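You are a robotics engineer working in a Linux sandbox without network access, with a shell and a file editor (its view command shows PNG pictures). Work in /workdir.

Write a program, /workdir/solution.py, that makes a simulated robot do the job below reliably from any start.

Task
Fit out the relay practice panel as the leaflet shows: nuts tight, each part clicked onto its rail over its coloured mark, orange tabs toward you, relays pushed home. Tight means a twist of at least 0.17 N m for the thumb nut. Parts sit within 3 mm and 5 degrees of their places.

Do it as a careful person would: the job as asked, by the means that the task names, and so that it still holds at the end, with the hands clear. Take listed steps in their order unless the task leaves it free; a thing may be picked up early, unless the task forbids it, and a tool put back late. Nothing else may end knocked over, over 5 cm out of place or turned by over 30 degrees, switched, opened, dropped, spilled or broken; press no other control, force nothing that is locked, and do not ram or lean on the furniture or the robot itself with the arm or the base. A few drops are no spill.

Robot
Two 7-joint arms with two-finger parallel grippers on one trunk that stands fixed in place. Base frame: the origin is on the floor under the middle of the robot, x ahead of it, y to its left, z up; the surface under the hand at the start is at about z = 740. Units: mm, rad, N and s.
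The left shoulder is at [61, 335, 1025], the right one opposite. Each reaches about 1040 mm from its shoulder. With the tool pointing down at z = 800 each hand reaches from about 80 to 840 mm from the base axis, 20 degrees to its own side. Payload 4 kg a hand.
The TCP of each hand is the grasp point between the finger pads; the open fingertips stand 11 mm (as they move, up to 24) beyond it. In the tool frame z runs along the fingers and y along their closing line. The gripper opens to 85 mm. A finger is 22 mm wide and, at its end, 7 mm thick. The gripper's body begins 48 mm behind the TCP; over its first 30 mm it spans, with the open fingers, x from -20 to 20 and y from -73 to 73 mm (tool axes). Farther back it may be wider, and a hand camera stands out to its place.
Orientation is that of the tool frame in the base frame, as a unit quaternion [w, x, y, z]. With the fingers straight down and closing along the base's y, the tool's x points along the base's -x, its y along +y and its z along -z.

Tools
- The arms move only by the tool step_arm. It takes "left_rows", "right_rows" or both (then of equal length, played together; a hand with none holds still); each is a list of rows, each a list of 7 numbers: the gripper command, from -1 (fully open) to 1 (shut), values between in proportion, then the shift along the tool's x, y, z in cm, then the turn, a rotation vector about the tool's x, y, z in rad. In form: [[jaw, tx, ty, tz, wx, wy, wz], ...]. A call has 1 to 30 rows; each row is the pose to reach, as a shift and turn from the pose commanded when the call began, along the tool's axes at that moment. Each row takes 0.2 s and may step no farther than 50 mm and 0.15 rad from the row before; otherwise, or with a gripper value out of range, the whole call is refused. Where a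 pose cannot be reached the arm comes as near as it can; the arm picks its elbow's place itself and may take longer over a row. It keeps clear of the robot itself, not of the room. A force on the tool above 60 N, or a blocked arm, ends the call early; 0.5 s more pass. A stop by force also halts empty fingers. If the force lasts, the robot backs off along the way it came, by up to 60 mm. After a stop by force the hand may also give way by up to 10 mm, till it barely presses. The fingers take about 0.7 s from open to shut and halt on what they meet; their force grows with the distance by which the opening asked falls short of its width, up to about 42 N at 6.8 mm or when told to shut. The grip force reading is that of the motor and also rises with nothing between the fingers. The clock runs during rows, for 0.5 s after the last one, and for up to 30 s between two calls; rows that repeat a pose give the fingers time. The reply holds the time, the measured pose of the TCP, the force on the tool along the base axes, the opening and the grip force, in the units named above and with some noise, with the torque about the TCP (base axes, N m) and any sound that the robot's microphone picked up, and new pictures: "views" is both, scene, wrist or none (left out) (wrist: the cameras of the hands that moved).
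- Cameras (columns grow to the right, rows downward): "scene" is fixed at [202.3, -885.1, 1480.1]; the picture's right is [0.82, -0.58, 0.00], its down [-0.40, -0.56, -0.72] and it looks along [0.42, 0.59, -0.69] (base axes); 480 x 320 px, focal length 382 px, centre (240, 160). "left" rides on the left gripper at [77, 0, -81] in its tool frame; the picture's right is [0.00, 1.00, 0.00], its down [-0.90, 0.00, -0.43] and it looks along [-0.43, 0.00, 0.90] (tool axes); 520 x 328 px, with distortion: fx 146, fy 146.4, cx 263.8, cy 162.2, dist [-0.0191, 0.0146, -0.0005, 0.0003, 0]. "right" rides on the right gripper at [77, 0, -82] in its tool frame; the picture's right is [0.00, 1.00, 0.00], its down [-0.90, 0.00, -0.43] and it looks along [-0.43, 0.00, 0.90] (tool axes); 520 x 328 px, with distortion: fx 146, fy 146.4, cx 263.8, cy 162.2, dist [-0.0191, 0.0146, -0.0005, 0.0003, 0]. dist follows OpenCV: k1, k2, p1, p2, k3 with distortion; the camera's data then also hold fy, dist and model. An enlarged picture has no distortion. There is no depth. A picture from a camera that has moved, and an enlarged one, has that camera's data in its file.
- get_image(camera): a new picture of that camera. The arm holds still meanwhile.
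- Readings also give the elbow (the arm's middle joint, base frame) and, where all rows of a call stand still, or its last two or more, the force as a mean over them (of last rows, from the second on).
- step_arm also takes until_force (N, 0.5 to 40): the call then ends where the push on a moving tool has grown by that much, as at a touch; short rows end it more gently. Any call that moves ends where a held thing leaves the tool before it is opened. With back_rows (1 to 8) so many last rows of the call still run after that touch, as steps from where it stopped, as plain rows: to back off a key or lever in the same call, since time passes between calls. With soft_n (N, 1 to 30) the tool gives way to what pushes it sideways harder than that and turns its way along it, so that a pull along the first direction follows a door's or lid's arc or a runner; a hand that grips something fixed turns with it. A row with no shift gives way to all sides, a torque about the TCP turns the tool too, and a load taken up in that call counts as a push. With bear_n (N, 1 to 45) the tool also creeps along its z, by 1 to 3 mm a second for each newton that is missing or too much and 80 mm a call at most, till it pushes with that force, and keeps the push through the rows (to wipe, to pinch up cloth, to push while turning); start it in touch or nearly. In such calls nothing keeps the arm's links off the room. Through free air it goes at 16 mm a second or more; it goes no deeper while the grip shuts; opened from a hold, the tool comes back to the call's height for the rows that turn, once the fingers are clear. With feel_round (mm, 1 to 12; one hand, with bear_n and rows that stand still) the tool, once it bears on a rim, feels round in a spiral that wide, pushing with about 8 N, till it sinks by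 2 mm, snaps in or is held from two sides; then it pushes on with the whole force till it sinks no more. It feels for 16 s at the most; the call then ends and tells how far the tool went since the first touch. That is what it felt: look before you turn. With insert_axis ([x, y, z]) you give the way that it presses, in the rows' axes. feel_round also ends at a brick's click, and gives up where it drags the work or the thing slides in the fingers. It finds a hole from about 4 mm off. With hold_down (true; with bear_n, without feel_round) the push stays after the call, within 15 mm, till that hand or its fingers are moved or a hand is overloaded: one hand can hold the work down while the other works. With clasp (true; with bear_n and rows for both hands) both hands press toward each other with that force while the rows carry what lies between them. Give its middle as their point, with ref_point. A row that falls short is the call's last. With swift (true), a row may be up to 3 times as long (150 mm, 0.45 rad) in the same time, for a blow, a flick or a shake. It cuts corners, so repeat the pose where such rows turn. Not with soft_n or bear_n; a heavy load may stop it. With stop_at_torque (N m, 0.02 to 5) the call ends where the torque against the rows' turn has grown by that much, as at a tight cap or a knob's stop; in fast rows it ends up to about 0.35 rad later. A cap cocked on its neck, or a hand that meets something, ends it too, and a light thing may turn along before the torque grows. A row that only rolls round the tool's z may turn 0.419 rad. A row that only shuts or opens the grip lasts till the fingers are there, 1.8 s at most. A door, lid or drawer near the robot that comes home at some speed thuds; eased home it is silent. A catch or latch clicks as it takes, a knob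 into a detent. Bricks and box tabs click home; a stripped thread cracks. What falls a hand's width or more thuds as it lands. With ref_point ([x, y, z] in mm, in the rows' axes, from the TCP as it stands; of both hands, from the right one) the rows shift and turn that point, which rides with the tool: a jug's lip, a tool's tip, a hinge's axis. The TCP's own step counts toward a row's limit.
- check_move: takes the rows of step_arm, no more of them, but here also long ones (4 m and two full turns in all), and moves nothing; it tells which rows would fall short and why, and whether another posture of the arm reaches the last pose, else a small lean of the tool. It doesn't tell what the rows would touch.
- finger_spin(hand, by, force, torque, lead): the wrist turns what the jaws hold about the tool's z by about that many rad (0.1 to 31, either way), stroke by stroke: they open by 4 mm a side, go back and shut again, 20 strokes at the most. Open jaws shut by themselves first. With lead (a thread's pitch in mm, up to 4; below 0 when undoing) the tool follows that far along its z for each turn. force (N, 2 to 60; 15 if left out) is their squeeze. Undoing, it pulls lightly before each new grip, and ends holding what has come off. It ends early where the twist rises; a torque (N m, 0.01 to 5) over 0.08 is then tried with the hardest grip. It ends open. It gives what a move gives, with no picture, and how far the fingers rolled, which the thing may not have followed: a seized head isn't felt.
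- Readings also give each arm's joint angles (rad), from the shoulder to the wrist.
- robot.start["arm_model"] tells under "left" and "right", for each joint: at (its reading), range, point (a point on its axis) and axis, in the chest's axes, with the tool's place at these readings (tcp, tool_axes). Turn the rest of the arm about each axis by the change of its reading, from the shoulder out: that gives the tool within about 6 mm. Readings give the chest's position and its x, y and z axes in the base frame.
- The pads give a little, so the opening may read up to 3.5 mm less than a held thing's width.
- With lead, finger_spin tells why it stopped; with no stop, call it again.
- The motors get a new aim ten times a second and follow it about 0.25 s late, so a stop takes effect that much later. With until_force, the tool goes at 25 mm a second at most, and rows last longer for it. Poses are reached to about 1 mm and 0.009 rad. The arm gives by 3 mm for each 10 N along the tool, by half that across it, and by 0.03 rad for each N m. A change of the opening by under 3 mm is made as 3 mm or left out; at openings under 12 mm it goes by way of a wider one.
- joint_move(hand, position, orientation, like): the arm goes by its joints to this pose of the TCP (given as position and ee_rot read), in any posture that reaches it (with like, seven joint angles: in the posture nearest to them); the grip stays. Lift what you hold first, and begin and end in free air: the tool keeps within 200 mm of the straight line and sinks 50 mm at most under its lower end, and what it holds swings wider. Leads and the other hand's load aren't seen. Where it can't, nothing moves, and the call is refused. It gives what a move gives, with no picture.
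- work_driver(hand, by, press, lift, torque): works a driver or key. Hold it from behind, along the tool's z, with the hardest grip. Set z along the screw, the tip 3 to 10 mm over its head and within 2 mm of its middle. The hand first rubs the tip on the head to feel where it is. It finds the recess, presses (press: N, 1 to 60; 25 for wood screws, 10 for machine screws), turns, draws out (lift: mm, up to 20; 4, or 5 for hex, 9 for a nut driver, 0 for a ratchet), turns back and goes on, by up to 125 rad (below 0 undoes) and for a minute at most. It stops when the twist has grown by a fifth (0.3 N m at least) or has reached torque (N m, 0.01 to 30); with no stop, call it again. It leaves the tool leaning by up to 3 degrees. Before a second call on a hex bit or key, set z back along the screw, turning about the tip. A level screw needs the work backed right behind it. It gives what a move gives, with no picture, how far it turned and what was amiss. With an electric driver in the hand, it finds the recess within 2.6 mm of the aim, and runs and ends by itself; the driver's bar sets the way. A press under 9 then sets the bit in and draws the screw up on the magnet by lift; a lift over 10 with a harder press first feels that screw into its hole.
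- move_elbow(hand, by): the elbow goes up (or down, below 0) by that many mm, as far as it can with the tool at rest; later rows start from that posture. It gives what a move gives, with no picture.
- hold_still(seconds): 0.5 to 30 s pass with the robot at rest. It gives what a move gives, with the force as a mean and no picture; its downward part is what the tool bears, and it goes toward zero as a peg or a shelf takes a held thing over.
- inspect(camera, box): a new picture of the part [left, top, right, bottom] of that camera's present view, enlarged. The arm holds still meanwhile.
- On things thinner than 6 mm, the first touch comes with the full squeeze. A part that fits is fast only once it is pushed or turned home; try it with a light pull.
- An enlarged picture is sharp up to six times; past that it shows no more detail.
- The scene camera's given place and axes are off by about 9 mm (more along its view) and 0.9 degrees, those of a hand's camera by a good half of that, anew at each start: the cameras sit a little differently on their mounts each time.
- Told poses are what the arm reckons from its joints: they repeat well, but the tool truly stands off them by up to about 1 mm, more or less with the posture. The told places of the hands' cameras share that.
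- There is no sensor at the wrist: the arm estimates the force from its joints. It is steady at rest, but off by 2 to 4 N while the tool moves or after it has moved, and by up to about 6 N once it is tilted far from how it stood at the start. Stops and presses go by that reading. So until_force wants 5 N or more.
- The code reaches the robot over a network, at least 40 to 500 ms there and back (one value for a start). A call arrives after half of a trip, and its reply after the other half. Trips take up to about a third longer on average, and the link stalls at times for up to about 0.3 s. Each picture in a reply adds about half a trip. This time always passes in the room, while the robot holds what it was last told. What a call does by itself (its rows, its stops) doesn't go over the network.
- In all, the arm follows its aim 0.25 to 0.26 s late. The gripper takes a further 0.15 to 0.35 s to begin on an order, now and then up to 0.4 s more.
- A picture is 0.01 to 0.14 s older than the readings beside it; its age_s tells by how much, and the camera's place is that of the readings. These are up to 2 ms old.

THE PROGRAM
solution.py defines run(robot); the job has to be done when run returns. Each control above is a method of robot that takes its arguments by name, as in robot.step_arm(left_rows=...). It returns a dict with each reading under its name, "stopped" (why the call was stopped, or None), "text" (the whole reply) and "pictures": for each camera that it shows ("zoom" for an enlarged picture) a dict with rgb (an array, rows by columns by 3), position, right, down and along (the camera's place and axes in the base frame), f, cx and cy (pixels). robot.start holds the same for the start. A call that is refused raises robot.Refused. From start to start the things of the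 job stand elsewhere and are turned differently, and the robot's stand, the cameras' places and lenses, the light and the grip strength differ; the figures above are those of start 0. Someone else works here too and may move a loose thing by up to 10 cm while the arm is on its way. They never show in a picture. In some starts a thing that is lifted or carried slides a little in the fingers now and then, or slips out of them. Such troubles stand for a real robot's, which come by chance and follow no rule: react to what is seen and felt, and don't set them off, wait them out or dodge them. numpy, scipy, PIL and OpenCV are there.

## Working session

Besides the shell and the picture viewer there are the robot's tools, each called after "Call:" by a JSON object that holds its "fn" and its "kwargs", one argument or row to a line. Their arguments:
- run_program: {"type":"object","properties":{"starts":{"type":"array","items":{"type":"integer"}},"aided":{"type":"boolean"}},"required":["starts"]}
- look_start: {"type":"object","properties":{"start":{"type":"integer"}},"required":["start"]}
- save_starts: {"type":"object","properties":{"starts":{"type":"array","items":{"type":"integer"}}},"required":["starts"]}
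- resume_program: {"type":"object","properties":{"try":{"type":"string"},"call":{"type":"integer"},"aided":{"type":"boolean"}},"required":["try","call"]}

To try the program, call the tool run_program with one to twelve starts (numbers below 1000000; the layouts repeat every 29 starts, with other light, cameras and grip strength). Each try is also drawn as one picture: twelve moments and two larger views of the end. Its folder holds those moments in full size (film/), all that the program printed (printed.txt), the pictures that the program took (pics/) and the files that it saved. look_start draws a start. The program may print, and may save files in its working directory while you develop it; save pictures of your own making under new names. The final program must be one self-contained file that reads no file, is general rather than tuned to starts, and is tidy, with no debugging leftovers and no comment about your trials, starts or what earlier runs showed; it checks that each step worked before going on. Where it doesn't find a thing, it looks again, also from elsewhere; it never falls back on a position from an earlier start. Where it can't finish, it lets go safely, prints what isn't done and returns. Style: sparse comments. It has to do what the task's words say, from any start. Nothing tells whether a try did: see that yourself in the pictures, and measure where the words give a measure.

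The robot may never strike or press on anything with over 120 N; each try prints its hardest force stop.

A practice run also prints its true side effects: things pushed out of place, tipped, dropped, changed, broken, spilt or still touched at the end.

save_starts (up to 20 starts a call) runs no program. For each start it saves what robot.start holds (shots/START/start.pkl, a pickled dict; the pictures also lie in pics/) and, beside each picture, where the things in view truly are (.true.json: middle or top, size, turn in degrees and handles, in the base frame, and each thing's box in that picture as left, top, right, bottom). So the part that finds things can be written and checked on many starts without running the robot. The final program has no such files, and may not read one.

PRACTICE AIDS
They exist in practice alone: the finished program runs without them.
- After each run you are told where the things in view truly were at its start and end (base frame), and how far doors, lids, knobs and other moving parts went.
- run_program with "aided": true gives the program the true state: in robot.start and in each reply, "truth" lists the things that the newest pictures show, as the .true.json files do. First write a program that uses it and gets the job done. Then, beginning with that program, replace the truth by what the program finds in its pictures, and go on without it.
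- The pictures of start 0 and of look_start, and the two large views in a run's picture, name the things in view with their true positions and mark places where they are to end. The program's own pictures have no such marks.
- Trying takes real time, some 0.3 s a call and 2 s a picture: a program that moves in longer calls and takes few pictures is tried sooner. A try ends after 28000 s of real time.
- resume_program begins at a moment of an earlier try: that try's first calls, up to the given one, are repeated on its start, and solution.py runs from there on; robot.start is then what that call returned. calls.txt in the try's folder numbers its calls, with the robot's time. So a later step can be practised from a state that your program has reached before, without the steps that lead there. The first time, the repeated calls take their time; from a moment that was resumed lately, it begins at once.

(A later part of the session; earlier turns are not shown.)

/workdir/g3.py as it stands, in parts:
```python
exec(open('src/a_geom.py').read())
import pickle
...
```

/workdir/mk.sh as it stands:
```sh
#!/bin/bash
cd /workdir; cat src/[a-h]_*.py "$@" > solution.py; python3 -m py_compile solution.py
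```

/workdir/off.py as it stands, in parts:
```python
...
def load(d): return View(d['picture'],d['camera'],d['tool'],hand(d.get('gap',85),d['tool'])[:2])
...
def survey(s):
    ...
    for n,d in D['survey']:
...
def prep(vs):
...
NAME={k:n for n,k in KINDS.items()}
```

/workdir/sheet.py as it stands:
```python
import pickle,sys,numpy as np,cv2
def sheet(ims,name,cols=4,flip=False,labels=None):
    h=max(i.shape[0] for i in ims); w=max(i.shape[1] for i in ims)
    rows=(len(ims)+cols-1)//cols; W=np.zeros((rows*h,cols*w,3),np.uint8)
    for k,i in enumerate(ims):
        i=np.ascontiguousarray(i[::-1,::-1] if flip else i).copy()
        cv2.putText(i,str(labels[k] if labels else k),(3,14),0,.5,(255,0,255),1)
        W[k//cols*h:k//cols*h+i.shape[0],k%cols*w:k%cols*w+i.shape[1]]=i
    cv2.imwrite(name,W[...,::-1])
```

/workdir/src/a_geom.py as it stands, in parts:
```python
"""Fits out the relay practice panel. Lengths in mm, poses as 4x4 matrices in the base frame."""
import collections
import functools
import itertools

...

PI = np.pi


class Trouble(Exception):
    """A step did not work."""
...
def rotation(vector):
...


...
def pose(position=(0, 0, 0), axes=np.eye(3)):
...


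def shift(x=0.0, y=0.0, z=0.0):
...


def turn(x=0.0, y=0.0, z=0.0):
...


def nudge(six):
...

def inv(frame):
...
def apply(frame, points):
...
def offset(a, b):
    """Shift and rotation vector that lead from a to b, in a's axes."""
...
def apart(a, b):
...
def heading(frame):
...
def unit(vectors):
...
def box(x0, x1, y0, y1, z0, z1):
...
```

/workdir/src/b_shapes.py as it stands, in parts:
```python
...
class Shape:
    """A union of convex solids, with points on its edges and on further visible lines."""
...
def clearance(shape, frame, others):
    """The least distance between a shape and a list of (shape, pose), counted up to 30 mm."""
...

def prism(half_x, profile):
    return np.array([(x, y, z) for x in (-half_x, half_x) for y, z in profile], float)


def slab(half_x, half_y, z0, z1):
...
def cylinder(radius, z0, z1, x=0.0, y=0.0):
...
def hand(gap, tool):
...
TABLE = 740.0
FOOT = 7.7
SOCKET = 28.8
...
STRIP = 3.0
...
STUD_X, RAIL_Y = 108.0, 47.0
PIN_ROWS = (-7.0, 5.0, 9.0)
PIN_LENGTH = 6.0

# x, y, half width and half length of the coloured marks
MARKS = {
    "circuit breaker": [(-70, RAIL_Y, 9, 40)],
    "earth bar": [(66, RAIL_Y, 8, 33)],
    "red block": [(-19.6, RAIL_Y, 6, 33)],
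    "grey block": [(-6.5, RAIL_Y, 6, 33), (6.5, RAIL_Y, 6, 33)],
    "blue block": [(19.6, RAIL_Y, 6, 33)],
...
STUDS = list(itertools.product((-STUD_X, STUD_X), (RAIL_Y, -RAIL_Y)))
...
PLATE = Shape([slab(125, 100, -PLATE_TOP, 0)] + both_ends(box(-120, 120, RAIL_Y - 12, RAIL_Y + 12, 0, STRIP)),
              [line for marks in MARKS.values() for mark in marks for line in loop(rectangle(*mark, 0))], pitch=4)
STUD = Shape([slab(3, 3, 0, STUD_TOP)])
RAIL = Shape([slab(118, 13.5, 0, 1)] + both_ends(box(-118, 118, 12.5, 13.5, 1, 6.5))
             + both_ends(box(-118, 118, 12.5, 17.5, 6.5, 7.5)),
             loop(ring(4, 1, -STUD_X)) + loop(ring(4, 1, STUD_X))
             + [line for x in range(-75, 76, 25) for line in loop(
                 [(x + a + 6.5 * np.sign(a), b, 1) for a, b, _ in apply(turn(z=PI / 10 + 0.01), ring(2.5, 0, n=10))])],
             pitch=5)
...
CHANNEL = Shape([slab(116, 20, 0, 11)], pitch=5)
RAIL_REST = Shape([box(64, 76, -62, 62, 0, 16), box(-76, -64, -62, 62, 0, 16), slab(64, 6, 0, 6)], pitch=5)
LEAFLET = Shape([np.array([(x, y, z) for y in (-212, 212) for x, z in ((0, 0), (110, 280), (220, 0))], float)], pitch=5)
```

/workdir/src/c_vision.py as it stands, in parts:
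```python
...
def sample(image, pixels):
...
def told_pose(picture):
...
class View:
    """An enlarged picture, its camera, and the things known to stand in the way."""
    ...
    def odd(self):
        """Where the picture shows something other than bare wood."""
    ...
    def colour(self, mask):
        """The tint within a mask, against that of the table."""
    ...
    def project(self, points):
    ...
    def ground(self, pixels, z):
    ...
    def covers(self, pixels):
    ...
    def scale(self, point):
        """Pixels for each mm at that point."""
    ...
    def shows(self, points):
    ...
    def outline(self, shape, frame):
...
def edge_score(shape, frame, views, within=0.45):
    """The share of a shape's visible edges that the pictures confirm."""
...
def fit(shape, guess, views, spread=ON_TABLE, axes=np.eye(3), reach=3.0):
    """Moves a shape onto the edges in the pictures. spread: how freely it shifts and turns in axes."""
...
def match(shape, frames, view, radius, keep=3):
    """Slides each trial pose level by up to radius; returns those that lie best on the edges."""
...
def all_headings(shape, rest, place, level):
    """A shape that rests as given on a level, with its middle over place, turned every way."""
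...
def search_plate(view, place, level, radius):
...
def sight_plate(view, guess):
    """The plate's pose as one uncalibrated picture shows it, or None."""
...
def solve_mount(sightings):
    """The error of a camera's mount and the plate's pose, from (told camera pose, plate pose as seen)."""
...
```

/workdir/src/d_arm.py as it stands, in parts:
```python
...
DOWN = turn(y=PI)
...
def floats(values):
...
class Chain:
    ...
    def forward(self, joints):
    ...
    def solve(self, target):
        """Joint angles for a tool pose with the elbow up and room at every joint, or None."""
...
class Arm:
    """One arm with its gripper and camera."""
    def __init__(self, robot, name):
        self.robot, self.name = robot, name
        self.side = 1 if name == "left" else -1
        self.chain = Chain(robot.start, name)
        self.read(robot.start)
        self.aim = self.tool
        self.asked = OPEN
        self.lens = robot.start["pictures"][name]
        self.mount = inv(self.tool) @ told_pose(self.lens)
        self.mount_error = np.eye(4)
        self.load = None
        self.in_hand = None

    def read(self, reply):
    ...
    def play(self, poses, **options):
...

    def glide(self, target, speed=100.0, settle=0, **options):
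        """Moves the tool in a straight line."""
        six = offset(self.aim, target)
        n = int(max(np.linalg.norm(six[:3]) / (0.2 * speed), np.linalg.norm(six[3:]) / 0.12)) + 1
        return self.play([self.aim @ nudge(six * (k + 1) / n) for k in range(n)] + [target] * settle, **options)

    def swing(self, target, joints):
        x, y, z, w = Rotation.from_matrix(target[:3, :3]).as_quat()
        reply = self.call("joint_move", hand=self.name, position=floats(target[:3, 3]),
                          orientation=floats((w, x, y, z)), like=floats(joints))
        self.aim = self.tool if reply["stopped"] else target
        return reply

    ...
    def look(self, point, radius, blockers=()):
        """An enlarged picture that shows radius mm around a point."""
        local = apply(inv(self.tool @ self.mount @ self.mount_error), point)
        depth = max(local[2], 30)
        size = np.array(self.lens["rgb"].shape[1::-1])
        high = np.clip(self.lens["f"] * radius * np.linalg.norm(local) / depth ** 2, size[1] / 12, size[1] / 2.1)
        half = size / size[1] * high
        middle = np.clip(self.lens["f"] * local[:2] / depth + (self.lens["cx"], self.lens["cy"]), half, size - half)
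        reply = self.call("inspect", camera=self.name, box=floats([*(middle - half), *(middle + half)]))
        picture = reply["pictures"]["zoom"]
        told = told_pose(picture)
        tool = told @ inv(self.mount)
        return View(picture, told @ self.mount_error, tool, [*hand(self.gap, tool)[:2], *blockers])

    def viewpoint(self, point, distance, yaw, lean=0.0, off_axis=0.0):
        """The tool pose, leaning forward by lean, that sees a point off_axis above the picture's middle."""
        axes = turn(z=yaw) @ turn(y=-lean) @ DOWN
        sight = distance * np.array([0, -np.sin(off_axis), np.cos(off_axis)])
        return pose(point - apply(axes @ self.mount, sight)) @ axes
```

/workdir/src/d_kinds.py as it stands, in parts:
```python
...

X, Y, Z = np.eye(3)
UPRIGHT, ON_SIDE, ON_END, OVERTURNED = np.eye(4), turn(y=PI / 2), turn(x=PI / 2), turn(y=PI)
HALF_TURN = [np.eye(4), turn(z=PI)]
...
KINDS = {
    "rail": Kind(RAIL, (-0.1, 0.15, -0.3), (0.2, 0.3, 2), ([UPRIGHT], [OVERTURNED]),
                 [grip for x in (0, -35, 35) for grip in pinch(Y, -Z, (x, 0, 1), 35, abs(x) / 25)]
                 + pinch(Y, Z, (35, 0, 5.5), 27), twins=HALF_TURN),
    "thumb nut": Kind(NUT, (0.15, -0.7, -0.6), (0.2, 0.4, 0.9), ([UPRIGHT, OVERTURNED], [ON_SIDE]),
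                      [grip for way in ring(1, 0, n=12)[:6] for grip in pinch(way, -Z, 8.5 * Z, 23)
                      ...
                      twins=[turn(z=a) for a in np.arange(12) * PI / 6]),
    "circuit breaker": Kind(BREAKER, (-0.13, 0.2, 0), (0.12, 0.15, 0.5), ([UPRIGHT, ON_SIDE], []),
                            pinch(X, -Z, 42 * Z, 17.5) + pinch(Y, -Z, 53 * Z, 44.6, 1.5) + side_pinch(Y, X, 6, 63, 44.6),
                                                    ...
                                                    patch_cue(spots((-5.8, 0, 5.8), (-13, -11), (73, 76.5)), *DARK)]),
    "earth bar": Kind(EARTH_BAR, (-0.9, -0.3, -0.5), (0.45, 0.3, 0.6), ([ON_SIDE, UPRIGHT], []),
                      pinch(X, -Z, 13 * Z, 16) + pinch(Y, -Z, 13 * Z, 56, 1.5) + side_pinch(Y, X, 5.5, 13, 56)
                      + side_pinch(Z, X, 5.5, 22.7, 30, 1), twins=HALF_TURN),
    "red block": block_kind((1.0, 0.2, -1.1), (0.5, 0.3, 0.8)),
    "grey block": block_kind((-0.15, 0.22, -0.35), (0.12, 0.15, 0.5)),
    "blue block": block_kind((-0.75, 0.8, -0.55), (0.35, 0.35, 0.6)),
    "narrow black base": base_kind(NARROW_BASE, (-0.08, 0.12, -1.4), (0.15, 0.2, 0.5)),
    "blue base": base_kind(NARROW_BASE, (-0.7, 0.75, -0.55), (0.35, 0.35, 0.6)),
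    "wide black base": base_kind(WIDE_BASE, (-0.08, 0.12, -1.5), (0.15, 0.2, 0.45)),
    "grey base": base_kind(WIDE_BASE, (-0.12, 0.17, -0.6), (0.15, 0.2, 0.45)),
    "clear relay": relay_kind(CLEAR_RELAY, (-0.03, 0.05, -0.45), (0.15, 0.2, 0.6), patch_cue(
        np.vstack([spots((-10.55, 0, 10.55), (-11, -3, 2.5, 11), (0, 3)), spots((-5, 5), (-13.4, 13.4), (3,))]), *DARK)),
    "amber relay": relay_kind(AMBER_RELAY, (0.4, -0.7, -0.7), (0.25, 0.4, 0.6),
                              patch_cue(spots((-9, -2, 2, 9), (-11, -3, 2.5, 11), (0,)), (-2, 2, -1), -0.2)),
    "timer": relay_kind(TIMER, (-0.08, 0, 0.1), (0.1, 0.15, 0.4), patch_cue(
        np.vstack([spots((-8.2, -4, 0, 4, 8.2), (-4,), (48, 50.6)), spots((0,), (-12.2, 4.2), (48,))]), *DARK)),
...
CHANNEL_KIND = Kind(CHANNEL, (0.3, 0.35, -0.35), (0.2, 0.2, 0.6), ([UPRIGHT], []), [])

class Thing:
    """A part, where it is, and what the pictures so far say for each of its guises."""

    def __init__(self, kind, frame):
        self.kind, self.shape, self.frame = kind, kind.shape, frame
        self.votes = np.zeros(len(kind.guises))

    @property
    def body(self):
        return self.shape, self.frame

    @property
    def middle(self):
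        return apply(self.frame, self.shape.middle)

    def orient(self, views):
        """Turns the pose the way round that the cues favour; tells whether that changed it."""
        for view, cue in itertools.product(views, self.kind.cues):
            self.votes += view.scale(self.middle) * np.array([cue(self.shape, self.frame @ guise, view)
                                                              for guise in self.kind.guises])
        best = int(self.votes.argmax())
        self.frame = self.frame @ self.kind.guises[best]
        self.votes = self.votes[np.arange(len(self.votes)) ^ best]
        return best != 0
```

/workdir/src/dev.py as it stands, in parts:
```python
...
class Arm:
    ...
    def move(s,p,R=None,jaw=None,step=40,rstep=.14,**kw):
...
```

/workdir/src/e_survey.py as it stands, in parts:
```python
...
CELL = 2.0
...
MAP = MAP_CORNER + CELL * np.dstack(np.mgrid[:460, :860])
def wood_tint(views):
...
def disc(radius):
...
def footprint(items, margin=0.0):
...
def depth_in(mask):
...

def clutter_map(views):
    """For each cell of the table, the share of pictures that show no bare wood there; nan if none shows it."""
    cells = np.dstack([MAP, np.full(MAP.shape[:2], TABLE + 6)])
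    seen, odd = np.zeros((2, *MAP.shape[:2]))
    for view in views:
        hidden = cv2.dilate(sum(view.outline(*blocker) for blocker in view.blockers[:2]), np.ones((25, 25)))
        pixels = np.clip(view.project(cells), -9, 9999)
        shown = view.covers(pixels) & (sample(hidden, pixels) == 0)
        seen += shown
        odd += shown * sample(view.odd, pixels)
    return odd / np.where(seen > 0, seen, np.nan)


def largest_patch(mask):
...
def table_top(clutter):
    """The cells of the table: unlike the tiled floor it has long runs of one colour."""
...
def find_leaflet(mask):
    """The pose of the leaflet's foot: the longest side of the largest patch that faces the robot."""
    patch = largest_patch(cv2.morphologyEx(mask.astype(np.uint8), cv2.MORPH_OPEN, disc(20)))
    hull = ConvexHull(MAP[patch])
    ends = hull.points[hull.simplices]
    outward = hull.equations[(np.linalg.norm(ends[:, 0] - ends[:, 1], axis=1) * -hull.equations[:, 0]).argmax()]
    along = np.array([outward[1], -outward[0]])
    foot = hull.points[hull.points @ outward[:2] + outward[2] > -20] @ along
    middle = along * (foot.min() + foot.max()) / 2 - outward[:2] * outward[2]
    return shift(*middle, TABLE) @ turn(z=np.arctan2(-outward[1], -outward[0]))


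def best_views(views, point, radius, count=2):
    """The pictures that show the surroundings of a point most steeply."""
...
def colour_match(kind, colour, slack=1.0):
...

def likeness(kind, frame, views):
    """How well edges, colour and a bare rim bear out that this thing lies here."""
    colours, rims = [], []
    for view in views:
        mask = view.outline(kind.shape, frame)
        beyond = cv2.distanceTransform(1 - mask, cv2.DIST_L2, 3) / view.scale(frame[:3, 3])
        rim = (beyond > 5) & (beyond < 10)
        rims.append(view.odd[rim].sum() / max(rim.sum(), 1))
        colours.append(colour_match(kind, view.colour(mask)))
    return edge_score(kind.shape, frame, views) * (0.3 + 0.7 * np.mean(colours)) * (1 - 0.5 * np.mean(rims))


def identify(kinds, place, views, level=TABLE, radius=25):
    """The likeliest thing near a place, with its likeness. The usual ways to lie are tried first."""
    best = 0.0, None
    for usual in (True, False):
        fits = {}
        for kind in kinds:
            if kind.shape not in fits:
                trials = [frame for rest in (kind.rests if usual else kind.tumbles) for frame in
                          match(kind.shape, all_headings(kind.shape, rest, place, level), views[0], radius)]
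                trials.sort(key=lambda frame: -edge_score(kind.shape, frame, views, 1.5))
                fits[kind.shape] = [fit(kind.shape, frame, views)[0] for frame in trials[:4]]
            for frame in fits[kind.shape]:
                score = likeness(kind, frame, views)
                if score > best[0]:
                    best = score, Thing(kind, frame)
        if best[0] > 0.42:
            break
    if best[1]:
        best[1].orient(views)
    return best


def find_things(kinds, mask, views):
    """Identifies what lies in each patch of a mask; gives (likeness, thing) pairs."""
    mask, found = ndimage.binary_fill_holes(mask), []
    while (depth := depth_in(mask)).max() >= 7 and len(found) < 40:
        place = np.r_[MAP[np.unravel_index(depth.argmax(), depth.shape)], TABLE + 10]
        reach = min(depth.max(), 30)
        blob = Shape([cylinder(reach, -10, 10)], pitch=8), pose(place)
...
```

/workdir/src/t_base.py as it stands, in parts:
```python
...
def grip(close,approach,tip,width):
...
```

View /workdir/v/a.png

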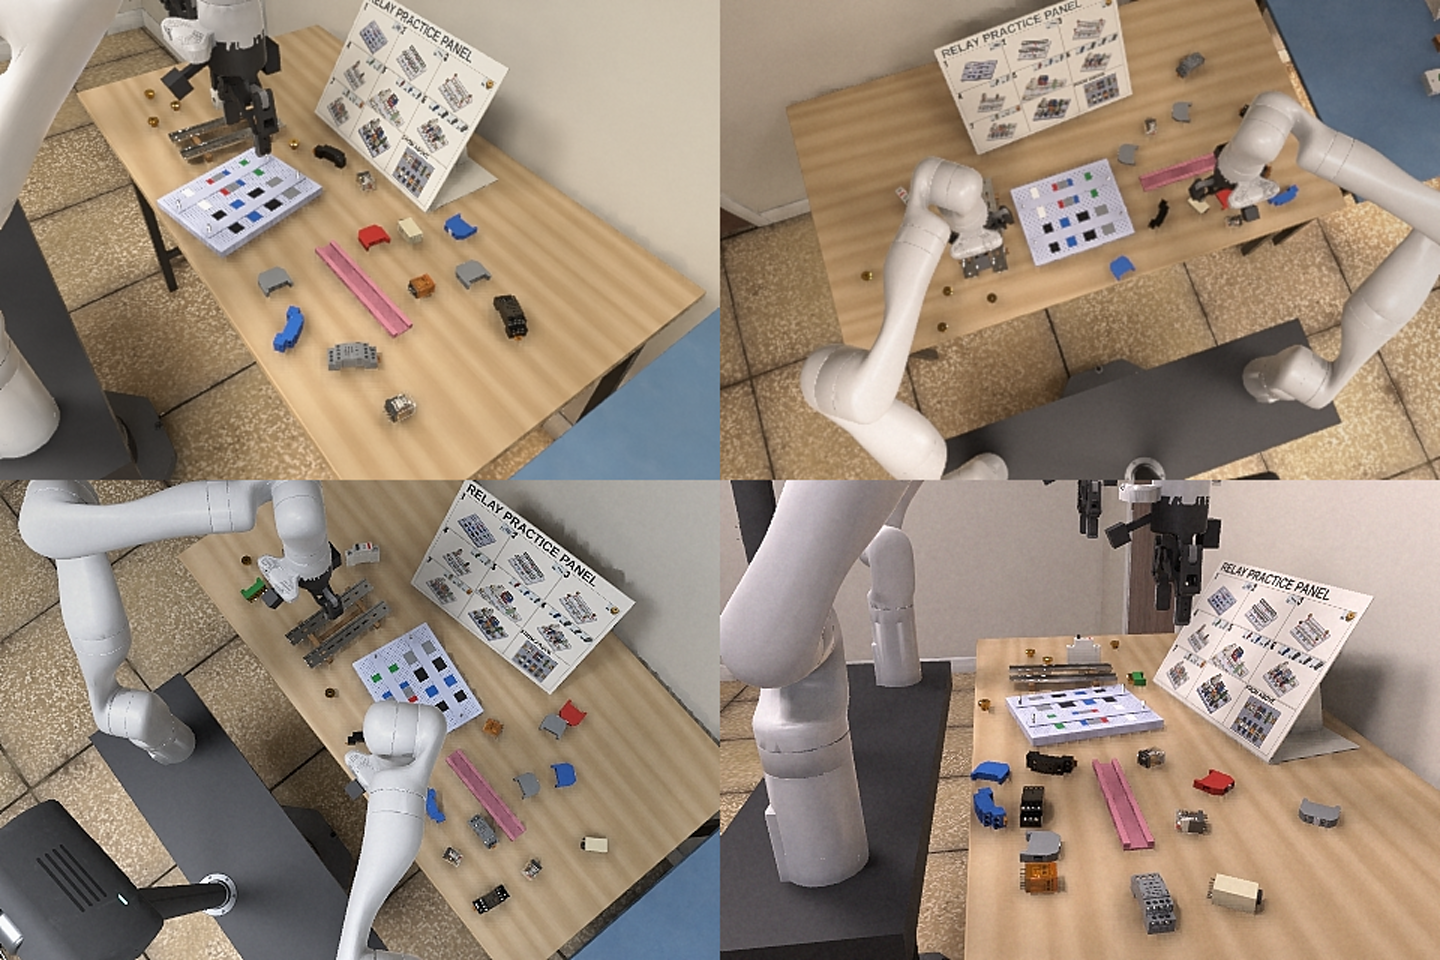

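```bash
cd /workdir; cat > g17.py <<'EOF'
exec(open('off.py').read())
for s,(TR,BR,BL) in {0:((508,66),(426,211),(316,110)),9:((652,117),(549,282),(434,206)),2:((636,122),(550,214),(411,105))}.items():
    st=pickle.load(open(f'shots/{s}/start.pkl','rb')); p=st['pictures']['scene']; v=View(p,told_pose(p),np.eye(4),[])
    br,bl=v.ground(np.array(BR)/1.5,742),v.ground(np.array(BL)/1.5,742); y=unit(bl-br); F=pose(br,np.c_[np.cross(y,Z),y,Z])
    e=apply(inv(F),v.camera[:3,3]); g=apply(inv(F),v.ground(np.array(TR)/1.5,740)); print(np.linalg.norm(bl-br),e+(g-e)*(0-e[1])/(g[1]-e[1]),p.get('dist'))
EOF
python3 g17.py
cat > g16.py <<'EOF'
exec(open('off.py').read())
cols=collections.defaultdict(list)
short=lambda k:''.join(w[:3] for w in NAME[k].split())
for s in map(int,sys.argv[1:]):
    vs,P,tr=survey(s); t=time.time(); prep(vs); C=clutter_map(vs); top=table_top(C)
    rails=[(RAIL,shift(*t['centre'])@turn(z=np.radians(t['yaw']))) for t in tr if 'mounting' in t['name']]
    m=(C>.7)&(depth_in(top)>3)&~footprint([(PLATE,P)]+rails+[(RAIL_REST,(rails[0][1]+rails[1][1])/2)],10)
    if s!=6: m&=~footprint([(LEAFLET,find_leaflet(m))],8)
    ch=largest_patch(m&(MAP[...,0]<750)); m&=~ch
    f=find_things(list(KINDS.values())[1:],m,vs)
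    print(s,'%.0fs'%(time.time()-t),len(f),' '.join('%s %.2f'%(short(th.kind),sc) for sc,th in f))
    for t in tr[3:]:
        sc,th=min(f,key=lambda x:np.linalg.norm(x[1].middle-t['centre']))
        if np.linalg.norm(th.middle-t['centre'])>2.5 or NAME[th.kind].split()[0]!=t['name'].split()[0]: print('    !',t['name'],NAME[th.kind],th.middle-t['centre'],th.votes)
    cells=np.dstack([cv2.resize(MAP,None,fx=2,fy=2),np.full((920,1720),752)]); im=np.zeros((920,1720,3),np.uint8); best=np.full((920,1720),1e9)
    for v in vs:
        px=v.project(cells); d=np.linalg.norm(cells-v.camera[:3,3],axis=2); ok=v.covers(px)&(d<best); im[ok]=sample(v.rgb,np.clip(px,-9,9999))[ok]; best[ok]=d[ok]
    cv2.drawContours(im,cv2.findContours(cv2.resize(m.astype(np.uint8),None,fx=2,fy=2),0,1)[0],-1,(255,255,0),1)
    im=im[::-1,::-1].copy()
    for sc,th in f:
        u=(np.array([920,1720])-(th.middle[:2]-MAP_CORNER))[::-1].astype(int); cv2.circle(im,tuple(u),2,(0,255,0),-1); cv2.putText(im,'%s %.2f'%(short(th.kind),sc),tuple(u+(-30,38)),0,.45,(0,0,200),1)
    cv2.imwrite(f'v/m{s}.png',im[100:860,150:1570,::-1])
EOF
export OMP_NUM_THREADS=1; (timeout 500 python3 -u g16.py 9 6 > /tmp/a.txt 2>&1 &  timeout 500 python3 -u g16.py 13 26 > /tmp/b.txt 2>&1; wait); tail -n3 /tmp/a.txt | cut -c1-200; python3 -c "
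import cv2,numpy as np
cv2.imwrite('v/a.png',np.vstack([cv2.imread(f'v/m{s}.png') for s in (9,26)]))"
```

```text
446.57175183924414 [152.71   0.   265.42] None
401.1624610790219 [156.52   0.   261.4 ] None
420.564917451738 [140.12   0.   284.87] None
9 65s 18 thunut 0.74 cirbre 0.68 greblo 0.67 redblo 0.64 thunut 0.59 thunut 0.57 earbar 0.52 greblo 0.48 grebas 0.48 clerel 0.45 ambrel 0.44 blublo 0.42 narblabas 0.39 clerel 0.34 widblabas 0.34 bluba
    ! grey relay base grey base [ 0.55 -6.65  0.4 ] [ 0.   -0.77]
6 63s 23 blublo 0.70 redblo 0.67 cirbre 0.65 thunut 0.64 thunut 0.62 greblo 0.62 greblo 0.62 thunut 0.56 ambrel 0.56 blubas 0.53 grebas 0.52 narblabas 0.48 thunut 0.47 clerel 0.35 clerel 0.34 earbar 0
```

View /workdir/v/a.png

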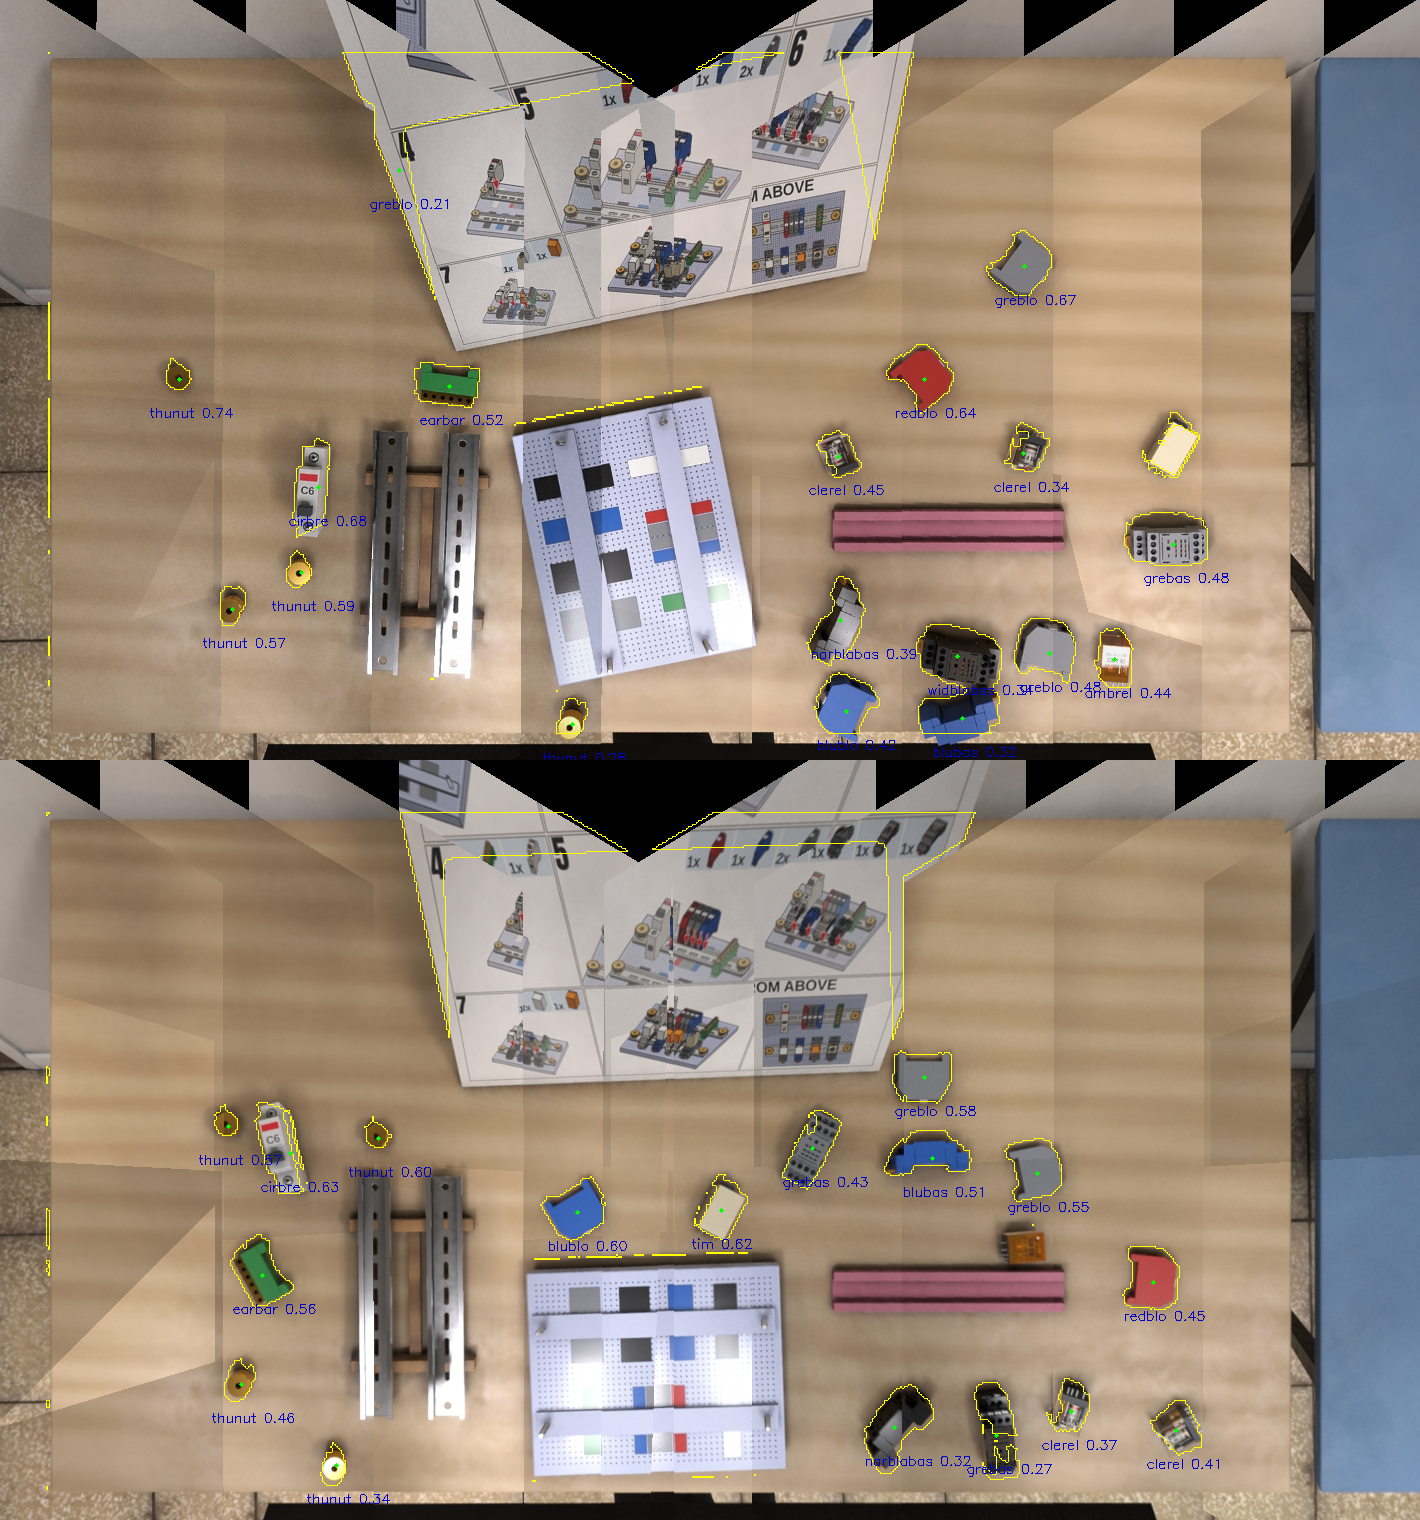

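```bash
cd /workdir
python3 - <<'EOF'
p='src/b_shapes.py'; s=open(p).read()
s=s.replace("((0, 0), (110, 280), (220, 0))","((0, 0), (148, 260), (220, 0))").replace("for y in (-212, 212)","for y in (-210, 210)")
s=s.replace('''def prism(half_x''','''def room(bodies, obstacles):
    return min(clearance(*body, obstacles) for body in bodies)


def lowest(bodies):
    return min(apply(frame, shape.corners)[:, 2].min() for shape, frame in bodies)


def prism(half_x''',1)
s=s.replace("PIN_LENGTH = 6.0\n","PIN_LENGTH = 6.0\nREST_TOP = 16.0\n")
s=s.replace("RAIL_REST = Shape([box(64, 76, -62, 62, 0, 16), box(-76, -64, -62, 62, 0, 16), slab(64, 6, 0, 6)], pitch=5)","RAIL_REST = Shape([box(x - 6, x + 6, -62, 62, 0, REST_TOP) for x in (-70, 70)] + [slab(64, 6, 0, 6)], pitch=5)")
open(p,'w').write(s)

p='src/a_geom.py'; s=open(p).read()
s=s.replace("PI = np.pi\n","PI = np.pi\nX, Y, Z = np.eye(3)\n")
open(p,'w').write(s)

p='src/d_kinds.py'; s=open(p).read()
s=s.replace("X, Y, Z = np.eye(3)\n","")
for a,b in (("(0.15, -0.7, -0.6), (0.2, 0.4, 0.9)","(0.15, -0.6, -0.65), (0.2, 0.35, 0.9)"),("(-0.13, 0.2, 0), (0.12, 0.15, 0.5)","(-0.12, 0.2, 0.1), (0.12, 0.15, 0.45)"),
 ("(-0.9, -0.3, -0.5)","(-0.82, -0.39, -0.25)"),("(1.0, 0.2, -1.1)","(0.9, 0.13, -0.9)"),("(-0.15, 0.22, -0.35)","(-0.15, 0.24, -0.17)"),("(-0.75, 0.8, -0.55)","(-0.63, 0.75, -0.45)"),
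 ("(-0.08, 0.12, -1.4)","(-0.06, 0.11, -1.3)"),("(-0.08, 0.12, -1.5), (0.15, 0.2, 0.45)","(-0.06, 0.11, -1.3), (0.15, 0.2, 0.5)"),("(-0.7, 0.75, -0.55)","(-0.58, 0.72, -0.48)"),("(-0.12, 0.17, -0.6), (0.15, 0.2, 0.45)","(-0.13, 0.22, -0.3), (0.15, 0.2, 0.35)"),
 ("(-0.03, 0.05, -0.45)","(-0.04, 0.09, -0.48)"),("(0.4, -0.7, -0.7), (0.25, 0.4, 0.6)","(0.3, -0.55, -0.62), (0.2, 0.35, 0.6)"),("(-0.08, 0, 0.1)","(-0.085, 0.075, 0.25)")):
    assert a in s,a; s=s.replace(a,b)
s=s.replace('''    def __init__(self, kind, frame):
        self.kind, self.shape, self.frame = kind, kind.shape, frame
''','''    def __init__(self, kind, frame, likeness=0.0, views=()):
        self.kind, self.shape, self.frame = kind, kind.shape, frame
        self.likeness, self.views = likeness, views
''')
s=s.replace('''

class Thing:''','''
Step = collections.namedtuple("Step", "name kind seat")
ON_RAIL = STRIP + 7.5 - FOOT
RELAYS = {"narrow black base": "clear relay", "blue base": "clear relay",
          "wide black base": "amber relay", "grey base": "timer"}
STEPS = [Step(name, KINDS[name], shift(*place)) for name, *place in
         [("rail", 0, y, STRIP) for y in (RAIL_Y, -RAIL_Y)]
         + [("thumb nut", *stud, STRIP + 1) for stud in STUDS]
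         + [(name, *mark[:2], ON_RAIL) for name, marks in MARKS.items() for mark in marks]
         + [(name, *MARKS[base][0][:2], ON_RAIL + SOCKET) for base, name in RELAYS.items()]]


class Thing:''')
open(p,'w').write(s)

p='src/d_arm.py'; s=open(p).read()
s=s.replace('''        self.load = None
        self.in_hand = None
''','''        self.wood = np.zeros(3)
        self.home = shift(400, self.side * 450, 1030) @ turn(z=self.side * 1.5) @ DOWN
        self.load = self.grip = None

    def bodies(self, tool):
        """The hand at a pose, with what it holds."""
        held = [(self.load.shape, tool @ inv(self.grip.tool))] if self.load else []
        return hand(max(self.gap, self.asked), tool) + held

    def reaches(self, tool):
        return self.side * tool[1, 3] > -260 and self.chain.solve(tool) is not None

    def eased(self, tool, pivot=None):
        """A tool pose, leant just enough to lie within the arm's length."""
        pivot = tool[:3, 3] if pivot is None else pivot
        axis = unit(np.cross(pivot - self.chain.shoulder, Z))
        leant = (pose(pivot, rotation(axis * lean)) @ pose(-pivot) @ tool for lean in np.arange(0, 1, 0.02))
        return next(filter(self.chain.spans, leant), tool)

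    def route(self, target, joints, detour):
        """Rows to a target on a straight line that bulges by detour, turning as the joints would."""
        ends = ((self.joints, self.aim), (joints, target))
        errors = [offset(self.chain.forward(angles)[0], tool) for angles, tool in ends]
        rows = [self.aim, self.aim]
        for k in np.linspace(0, 1, 241):
            turned = self.chain.forward(self.joints * (1 - k) + joints * k)[0] @ nudge(errors[0] * (1 - k) + errors[1] * k)
            place = (self.aim * (1 - k) + target * k)[:3, 3] + min(1, 5 * k, 5 - 5 * k) * np.array(detour)
            row = self.eased(pose(place, turned[:3, :3]))
            if (np.array(apart(rows[-2], row)) < (46, 0.14)).all():
                rows.pop()
            rows.append(row)
        return rows[1:]
''')
s=s.replace("[*hand(self.gap, tool)[:2], *blockers])","[*hand(self.gap, tool)[:2], *blockers], self.wood)")
a=s.index("    def viewpoint")
s=s[:a]+'''    def viewpoint(self, point, distance, yaw, lean=0.0):
        """The tool pose, leaning forward by lean, that sees a point well clear of the fingers."""
        axes = turn(z=self.side * yaw) @ turn(y=-lean) @ DOWN
        sight = distance * np.array([0, -np.sin(0.3), np.cos(0.3)])
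        return self.eased(pose(point - apply(axes @ self.mount, sight)) @ axes, np.array(point, float))
'''
s=s.replace('''    def swing(self, target, joints):''','''    def swing(self, target):''').replace("like=floats(joints))","like=floats(self.chain.solve(target)))")
open(p,'w').write(s)

p='src/e_survey.py'; s=open(p).read()
s=s.replace('''def clutter_map(views):
    """For each cell of the table, the share of pictures that show no bare wood there; nan if none shows it."""''','''def clutter_map(views, known=()):
    """For each cell of the table, the share of pictures that show no bare wood there; nan if none shows it."""''')
s=s.replace('''        pixels = np.clip(view.project(cells), -9, 9999)
''','''        for body in known:
            hidden |= cv2.dilate(view.outline(*body), np.ones((7, 7)))
        pixels = np.clip(view.project(cells), -9, 9999)
''')
s=s.replace("cv2.MORPH_OPEN, disc(20)","cv2.MORPH_OPEN, disc(28)")
a=s.index("def likeness")
s=s[:a]+'''def likeness(kind, frame, views):
    """How well edges, colour and a bare rim bear out that this thing lies here. Glare only ever brightens."""
    colours, rims = [], []
    for view in views:
        mask = view.outline(kind.shape, frame)
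        beyond = cv2.distanceTransform(1 - mask, cv2.DIST_L2, 3) / view.scale(frame[:3, 3])
        rim = (beyond > 5) & (beyond < 10)
        rims.append(view.odd[rim].sum() / max(rim.sum(), 1))
        colours.append(view.colour(mask))
    darkest = min(colours, key=lambda colour: colour[2])
    return edge_score(kind.shape, frame, views) * (0.3 + 0.7 * colour_match(kind, darkest)) * (1 - 0.5 * np.mean(rims))


def likeliest(things):
    return max(filter(None, things), key=lambda thing: thing.likeness, default=None)


def identify(kinds, place, views, level=TABLE, radius=25):
    """The likeliest thing near a place, or None. The usual ways to lie are tried first."""
    best = None
    for usual in (True, False):
        fits = {}
        for kind in kinds:
            if kind.shape not in fits:
                trials = [frame for rest in (kind.rests if usual else kind.tumbles) for view in views[:2] for frame in
                          match(kind.shape, all_headings(kind.shape, rest, place, level), view, radius)]
                trials.sort(key=lambda frame: -edge_score(kind.shape, frame, views, 1.5))
                fits[kind.shape] = [fit(kind.shape, frame, views)[0] for frame in trials[:6]]
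            best = likeliest([best] + [Thing(kind, f, likeness(kind, f, views), views) for f in fits[kind.shape]])
        if best and best.likeness > 0.42:
            break
    if best and best.likeness > 0.18:
        best.orient(views)
        return best
    return None


def kinds_by_colour(kinds, body, views):
    colours = [view.colour(view.outline(*body)) for view in views]
    return [kind for kind in kinds if max(colour_match(kind, colour, 2) for colour in colours) > 0.3]


def find_bars(choices, count, mask, views):
    """Up to count long things in a mask. choices: their kinds, each with the level that it may lie on."""
    steps = CELL * np.dstack(np.mgrid[-56:57, -56:57])
    bars = [(abs(steps @ rotation(a * Z)[:2, :2]) < (110, 13)).all(2) for a in np.arange(0, PI, PI / 36)]
    found, tried = [], np.zeros(mask.shape, bool)
    for _ in range(count + 5):
        rest = (mask & ~footprint([thing.body for thing in found], 8)).astype(np.float32)
        cover = functools.reduce(np.maximum, (cv2.filter2D(rest, -1, bar / bar.sum()) for bar in bars))
        cover = cv2.GaussianBlur(cover, (0, 0), 2) * ~tried
        if len(found) == count or cover.max() < 0.5:
            break
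        place = np.r_[MAP[np.unravel_index(cover.argmax(), cover.shape)], TABLE + REST_TOP]
        tried |= np.linalg.norm(MAP - place[:2], axis=2) < 25
        near = best_views(views, place, 120, 3)
        thing = near and likeliest(identify([kind], place, near, level, 35) for kind, level in choices)
        if thing and room([thing.body], [other.body for other in found]) > 0:
            found.append(thing)
    return found


def next_patch(mask):
    """The middle of the leftmost patch that could be a part, as a round body; or None."""
    depth = depth_in(mask)
    peaks = (depth >= 6) & (depth == cv2.dilate(depth, np.ones((25, 25))))
    if not peaks.any():
        return None
    best = MAP[peaks][:, 1].argmax()
    return Shape([cylinder(min(depth[peaks][best], 30), -10, 10)], pitch=8), shift(*MAP[peaks][best], TABLE + 10)


def is_gone(thing, views):
    """Whether the pictures show a thing's place without it."""
    views = [view for view in best_views(views, thing.middle, thing.shape.radius)
             if view.shows(apply(thing.frame, thing.shape.skin)).mean() > 0.8]
    return bool(views) and fit(*thing.body, views, reach=2)[1] < 0.22
'''
open(p,'w').write(s)
EOF
cat > src/f_bench.py <<'EOF'


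# ---------------------------------------------------------------- the bench: looking and getting about

DETOURS = [(-back, 0, rise) for rise, back in ((0, 0), (40, 0), (40, 50), (90, 0), (70, 110), (160, 40), (120, 190))]


class Bench:
    """The arms, and what is known of the table."""

    def __init__(self, robot):
        self.arms = [Arm(robot, "left"), Arm(robot, "right")]
        self.plate = self.top = None
        self.fixtures, self.loose = [], []
        self.fitted = []  # poses in the plate's frame

    def other(self, arm):
        return self.arms[arm is self.arms[0]]

    def panel(self):
        if self.plate is None:
            return []
        bodies = [(PLATE, np.eye(4))] + [(STUD, shift(*stud)) for stud in STUDS] + [t.body for t in self.fitted]
        return [(shape, self.plate @ frame) for shape, frame in bodies]

    def obstacles(self, without=None):
        return self.fixtures + self.panel() + [thing.body for thing in self.loose if thing is not without]

    def missing(self):
        known = self.loose + self.fitted + [arm.load for arm in self.arms if arm.load]
        return collections.Counter(step.kind for step in STEPS) - collections.Counter(thing.kind for thing in known)

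    def travel(self, arm, target, alone=True):
        """Brings a hand to a pose through free air; alone: the other arm makes way first."""
        other = self.other(arm)
        if alone:
            self.park(other)
        joints = arm.chain.solve(target)
        if joints is None:
            raise Trouble(f"the {arm.name} arm does not reach")
        obstacles = self.obstacles() + other.bodies(other.tool)
        needed = min(20, *(room(arm.bodies(end), obstacles) for end in (arm.aim, target))) - 3
        for detour in DETOURS:
            rows = arm.route(target, joints, detour)
            halfway = [pose((a + b)[:3, 3] / 2, b[:3, :3]) for a, b in zip([arm.aim] + rows, rows)]
            if all(room(bodies, obstacles) >= needed and lowest(bodies) > TABLE + 10
                   for bodies in map(arm.bodies, rows + halfway)):
                return arm.move(rows + [target])
        raise Trouble(f"no free way for the {arm.name} arm")

    def park(self, arm):
        if apart(arm.aim, arm.home)[0] > 10:
            self.travel(arm, arm.home, alone=False)
        if abs(arm.joints - arm.chain.solve(arm.home)).max() > 0.35 and not arm.load:
            with contextlib.suppress(Trouble):
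                arm.swing(arm.home)

    def is_free(self, arm, tool):
        return arm.reaches(tool) and room(arm.bodies(tool), self.obstacles()) > 20

    def free_arms(self, place):
        """The empty hands, the one on the side of a place first."""
        return sorted((arm for arm in self.arms if not arm.load), key=lambda arm: -arm.side * place[1])

    def look_from_two_sides(self, place, radius, distance=240):
        for arm, yaw in itertools.product(self.free_arms(place), (0.5, 1.3, -0.3, 2.1, 2.9)):
            tools = [arm.eased(arm.viewpoint(place, distance, yaw) @ shift(y=y), place) for y in (-75, 75)]
            if all(self.is_free(arm, tool) for tool in tools):
                views = []
                for tool in sorted(tools, key=lambda tool: apart(arm.aim, tool)[0]):
                    self.travel(arm, tool)
                    views.append(arm.look(place, radius))
                return views
        return []

    def sweep(self, x=560):
        """Pictures of the whole table, for each arm."""
        views = {}
        for arm in self.arms:
            views[arm] = []
            for y in arm.side * np.array([590, 440, 290, 150, 40]):
                self.travel(arm, arm.viewpoint((x, y, TABLE), 400, PI / 2, 0.15))
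                views[arm] += [arm.look((ahead, y, TABLE), 120) for ahead in (390, 610, 850)]
            arm.wood = wood_tint(views[arm][1:9:3])
            for view in views[arm]:
                view.wood = arm.wood
        return views

    def calibrate(self, arm):
        """Finds how a hand's camera truly sits, from views of the plate's perforation."""
        sightings = []
        for yaw, lean in ((0.2, 0), (0.2, 0.5), (1.3, -0.45), (2.3, 0), (3.4, 0), (1.8, 0.4), (-0.4, 0.2), (0.8, 0)):
            tool = arm.viewpoint(self.plate[:3, 3], 250, yaw, lean)
            if self.is_free(arm, tool):
                self.travel(arm, tool)
                arm.rest()
                view = arm.look(self.plate[:3, 3], 105)
                if (seen := sight_plate(view, self.plate)) is not None:
                    sightings.append((view.camera, seen))
            for some in itertools.combinations(sightings, 5):
                error, plate, misfit = solve_mount(some)
                if misfit < 1.2:
                    arm.mount_error, self.plate = arm.mount_error @ error, plate
                    return error
        raise Trouble(f"the {arm.name} camera could not be calibrated")

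    def survey(self, x):
        for arm in sorted(self.arms, key=lambda arm: -arm.side * arm.tool[1, 3]):
            self.park(arm)
        by_arm = self.sweep(x)
        views = sum(by_arm.values(), [])
        self.plate, score = search_plate(self.arms[1].look((560, 0, TABLE), 260), (560, 0), TABLE, 260)
        if score < 0.3:
            raise Trouble("the plate was not found")
        self.find_table(views)
        for arm in self.arms[::-1]:
            error = self.calibrate(arm)
            for view in by_arm[arm]:
                view.camera = view.camera @ error
        self.find_table(views)
        bars = find_bars([(CHANNEL_KIND, TABLE), (KINDS["rail"], TABLE + REST_TOP)], 3, self.unexplained(views), views)
        self.fixtures += [bar.body for bar in bars if bar.kind is CHANNEL_KIND]
        self.loose = [bar for bar in bars if bar.kind is not CHANNEL_KIND]
        if len(bars) != 3 or len(self.loose) != 2:
            raise Trouble("the rails were not found")
        middle = (self.loose[0].middle + self.loose[1].middle) / 2
        self.fixtures.append((RAIL_REST, shift(*middle[:2], TABLE) @ turn(z=heading(self.loose[0].frame))))
        self.take_stock(views)

    def find_table(self, views):
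        clutter = clutter_map(views)
        self.top = table_top(clutter)
        leaflet = find_leaflet((clutter > 0.7) & (depth_in(self.top) > 3) & ~footprint(self.panel(), 15))
        self.fixtures, self.loose = [(LEAFLET, fit(LEAFLET, leaflet, views[2::3], reach=8)[0])], []

    def unexplained(self, views, share=0.7):
        known = self.obstacles()
        mask = ndimage.binary_fill_holes((clutter_map(views, known) > share) & (depth_in(self.top) > 3))
        return mask & ~footprint(known, 6)

    def take_stock(self, views, share=0.7):
        """Strikes off what the pictures no longer show, and looks closely at whatever is new in them."""
        self.loose = [thing for thing in self.loose if not is_gone(thing, views)]
        rail = KINDS["rail"]
        if self.missing()[rail]:
            levels = [(rail, TABLE), (rail, TABLE + REST_TOP)]
            self.loose += find_bars(levels, self.missing()[rail], self.unexplained(views, share), views)
        mask = self.unexplained(views, share)
        small = [kind for kind in KINDS.values() if kind is not rail]
        for _ in range(40):
            patch = next_patch(mask)
            if not patch or not self.missing() and all(thing.likeness > 0.3 for thing in self.loose):
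                break
            place = patch[1][:3, 3]
            close = self.look_from_two_sides(place, 62)
            thing = close and identify(kinds_by_colour(small, patch, close), place, close, radius=32)
            mask &= ~footprint([patch, thing.body] if thing else [patch], 9)
            if thing:
                self.enter(thing)

    def enter(self, thing):
        """Adds a thing to the stock. If that makes one too many of its kind, the least likely is something else."""
        if not self.missing()[thing.kind]:
            self.loose.append(thing)
            thing = min((t for t in self.loose if t.kind is thing.kind), key=lambda t: t.likeness)
            self.loose.remove(thing)
            thing = identify([kind for kind in self.missing() if kind.shape is not RAIL], thing.middle, thing.views)
        if thing:
            self.loose.append(thing)
EOF
python3 - <<'EOF'
p='/workdir/src/a_geom.py'; s=open(p).read()
s=s.replace("import collections\n","import collections\nimport contextlib\n"); open(p,'w').write(s)
p='/workdir/src/d_arm.py'; s=open(p).read()
a=s.index("    def glide"); b=s.index("    def swing")
s=s[:a]+'''    def move(self, poses):
        """Plays rows that should meet nothing."""
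        reply = self.play(poses)
        if reply["stopped"]:
            raise Trouble(f"the {self.name} arm stopped: {reply['stopped']}")
        return reply

    def line(self, target, speed):
        six = offset(self.aim, target)
        n = int(max(np.linalg.norm(six[:3]) / (0.2 * speed), np.linalg.norm(six[3:]) / 0.12)) + 1
        return [self.aim @ nudge(six * (k + 1) / n) for k in range(n)]

    def glide(self, target, speed=100.0):
        return self.move(self.line(target, speed))

    def feel(self, target, speed=20.0, force=8.0):
        """Moves in a straight line until the tool touches something; tells whether it did."""
        return bool(self.play(self.line(target, speed), until_force=force)["stopped"])

'''+s[b:]
open(p,'w').write(s)
EOF
cat > src/t_log.py <<'EOF'


import pickle,time,builtins,traceback,resource
np.set_printoptions(precision=1,suppress=True,linewidth=200)
cv2.setNumThreads(1)
DEG=np.array([1,1,1,57.3,57.3,57.3])
NAME={k:n for n,k in KINDS.items()}; NAME[CHANNEL_KIND]='channel'
LOG=open('log.txt','w',buffering=1); STATE=dict(clock=0,calls=0,truth=None,pic=0)
def log(*a): builtins.print('%4d %5.0f'%(STATE['calls'],STATE['clock']),*[('%.2f'%x if isinstance(x,(float,np.floating)) else x) for x in a],file=LOG)
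SHAPES={id(v):n for n,v in list(globals().items()) if isinstance(v,Shape)}
def dump(v): return dict(png=cv2.imencode('.png',v.rgb)[1],f=v.f,c=v.centre,camera=v.camera,tool=v.tool,wood=v.wood,gap=v.gap,truth=v.truth,n=v.n,blockers=[(SHAPES[id(s)],f) for s,f in v.blockers[2:] if id(s) in SHAPES])
def save(tag,**d): pickle.dump((tag,d),open('data.pkl','ab'))
class Spy:
    def __init__(s,r): s.r=r; s.start=r.start; s.Refused=r.Refused
    def __getattr__(s,n):
        def f(**k):
            STATE['calls']+=1
            r=getattr(s.r,n)(**k); STATE['clock']=r.get('clock',STATE['clock']); STATE['reply']=r
            if n=='inspect': STATE['truth']=r.get('truth')
            extra=[l for l in r['text'].split('\n') if 'heard' in l or 'out of reach' in l]
            if r['stopped'] or extra: log('     >',n,r['stopped'],extra)
            return r
        return f
def spy(owner,name):
    def deco(g):
        f=owner[name] if isinstance(owner,dict) else getattr(owner,name)
        h=lambda *a,**k: g(f,*a,**k)
        owner.__setitem__(name,h) if isinstance(owner,dict) else setattr(owner,name,h)
    return deco
@spy(Arm,'look')
def _(f,a,*r,**k):
    v=f(a,*r,**k); v.gap=a.gap; v.truth=STATE['truth']; v.n=STATE['calls']; return v
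@spy(Trouble,'__init__')
def _(f,s,*a): log('TROUBLE',*a,'@',' '.join(x.name for x in traceback.extract_stack()[:-2] if x.name not in('_','<lambda>'))[-70:]); f(s,*a)
@spy(globals(),'solve_mount')
def _(f,s): r=f(s); log('mount',r[0][:3,3],r[1][:3,3],np.degrees(heading(r[1])),r[2]); return r
@spy(globals(),'identify')
def _(f,kinds,place,views,*a,**k):
    t=time.process_time(); th=f(kinds,place,views,*a,**k)
    log('identify',np.array(place[:2]),len(kinds),'->',*([NAME[th.kind],th.likeness,th.middle,th.votes] if th else [None]),'%.1fs'%(time.process_time()-t))
    if len(views)==2: save('identify',place=place,views=[dump(v) for v in views],name=th and NAME[th.kind],frame=th and th.frame)
    return th
EOF
cat > src/t_s1.py <<'EOF'
def run(robot):
    t=time.time(); b=Bench(Spy(robot))
    try: b.survey(560)
    except Exception: log(traceback.format_exc()); print('FAILED')
    save('bench',plate=b.plate,top=b.top,fixtures=[(SHAPES[id(s)],f) for s,f in b.fixtures],loose=[(NAME[t.kind],t.frame,t.votes,t.likeness) for t in b.loose],arms=[(a.mount_error,a.wood) for a in b.arms],start={k:v for k,v in robot.start.items()})
    print([NAME[k] for k in b.missing()],'%.0f %.0f %.0f'%(time.time()-t,time.process_time(),resource.getrusage(0).ru_maxrss/1e3))
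EOF
./mk.sh src/t_log.py src/t_s1.py; df -h /workdir | tail -1; du -sh runs
```

```text
/dev/vda        252G  2.0G   80G   3% /
554M	runs
```

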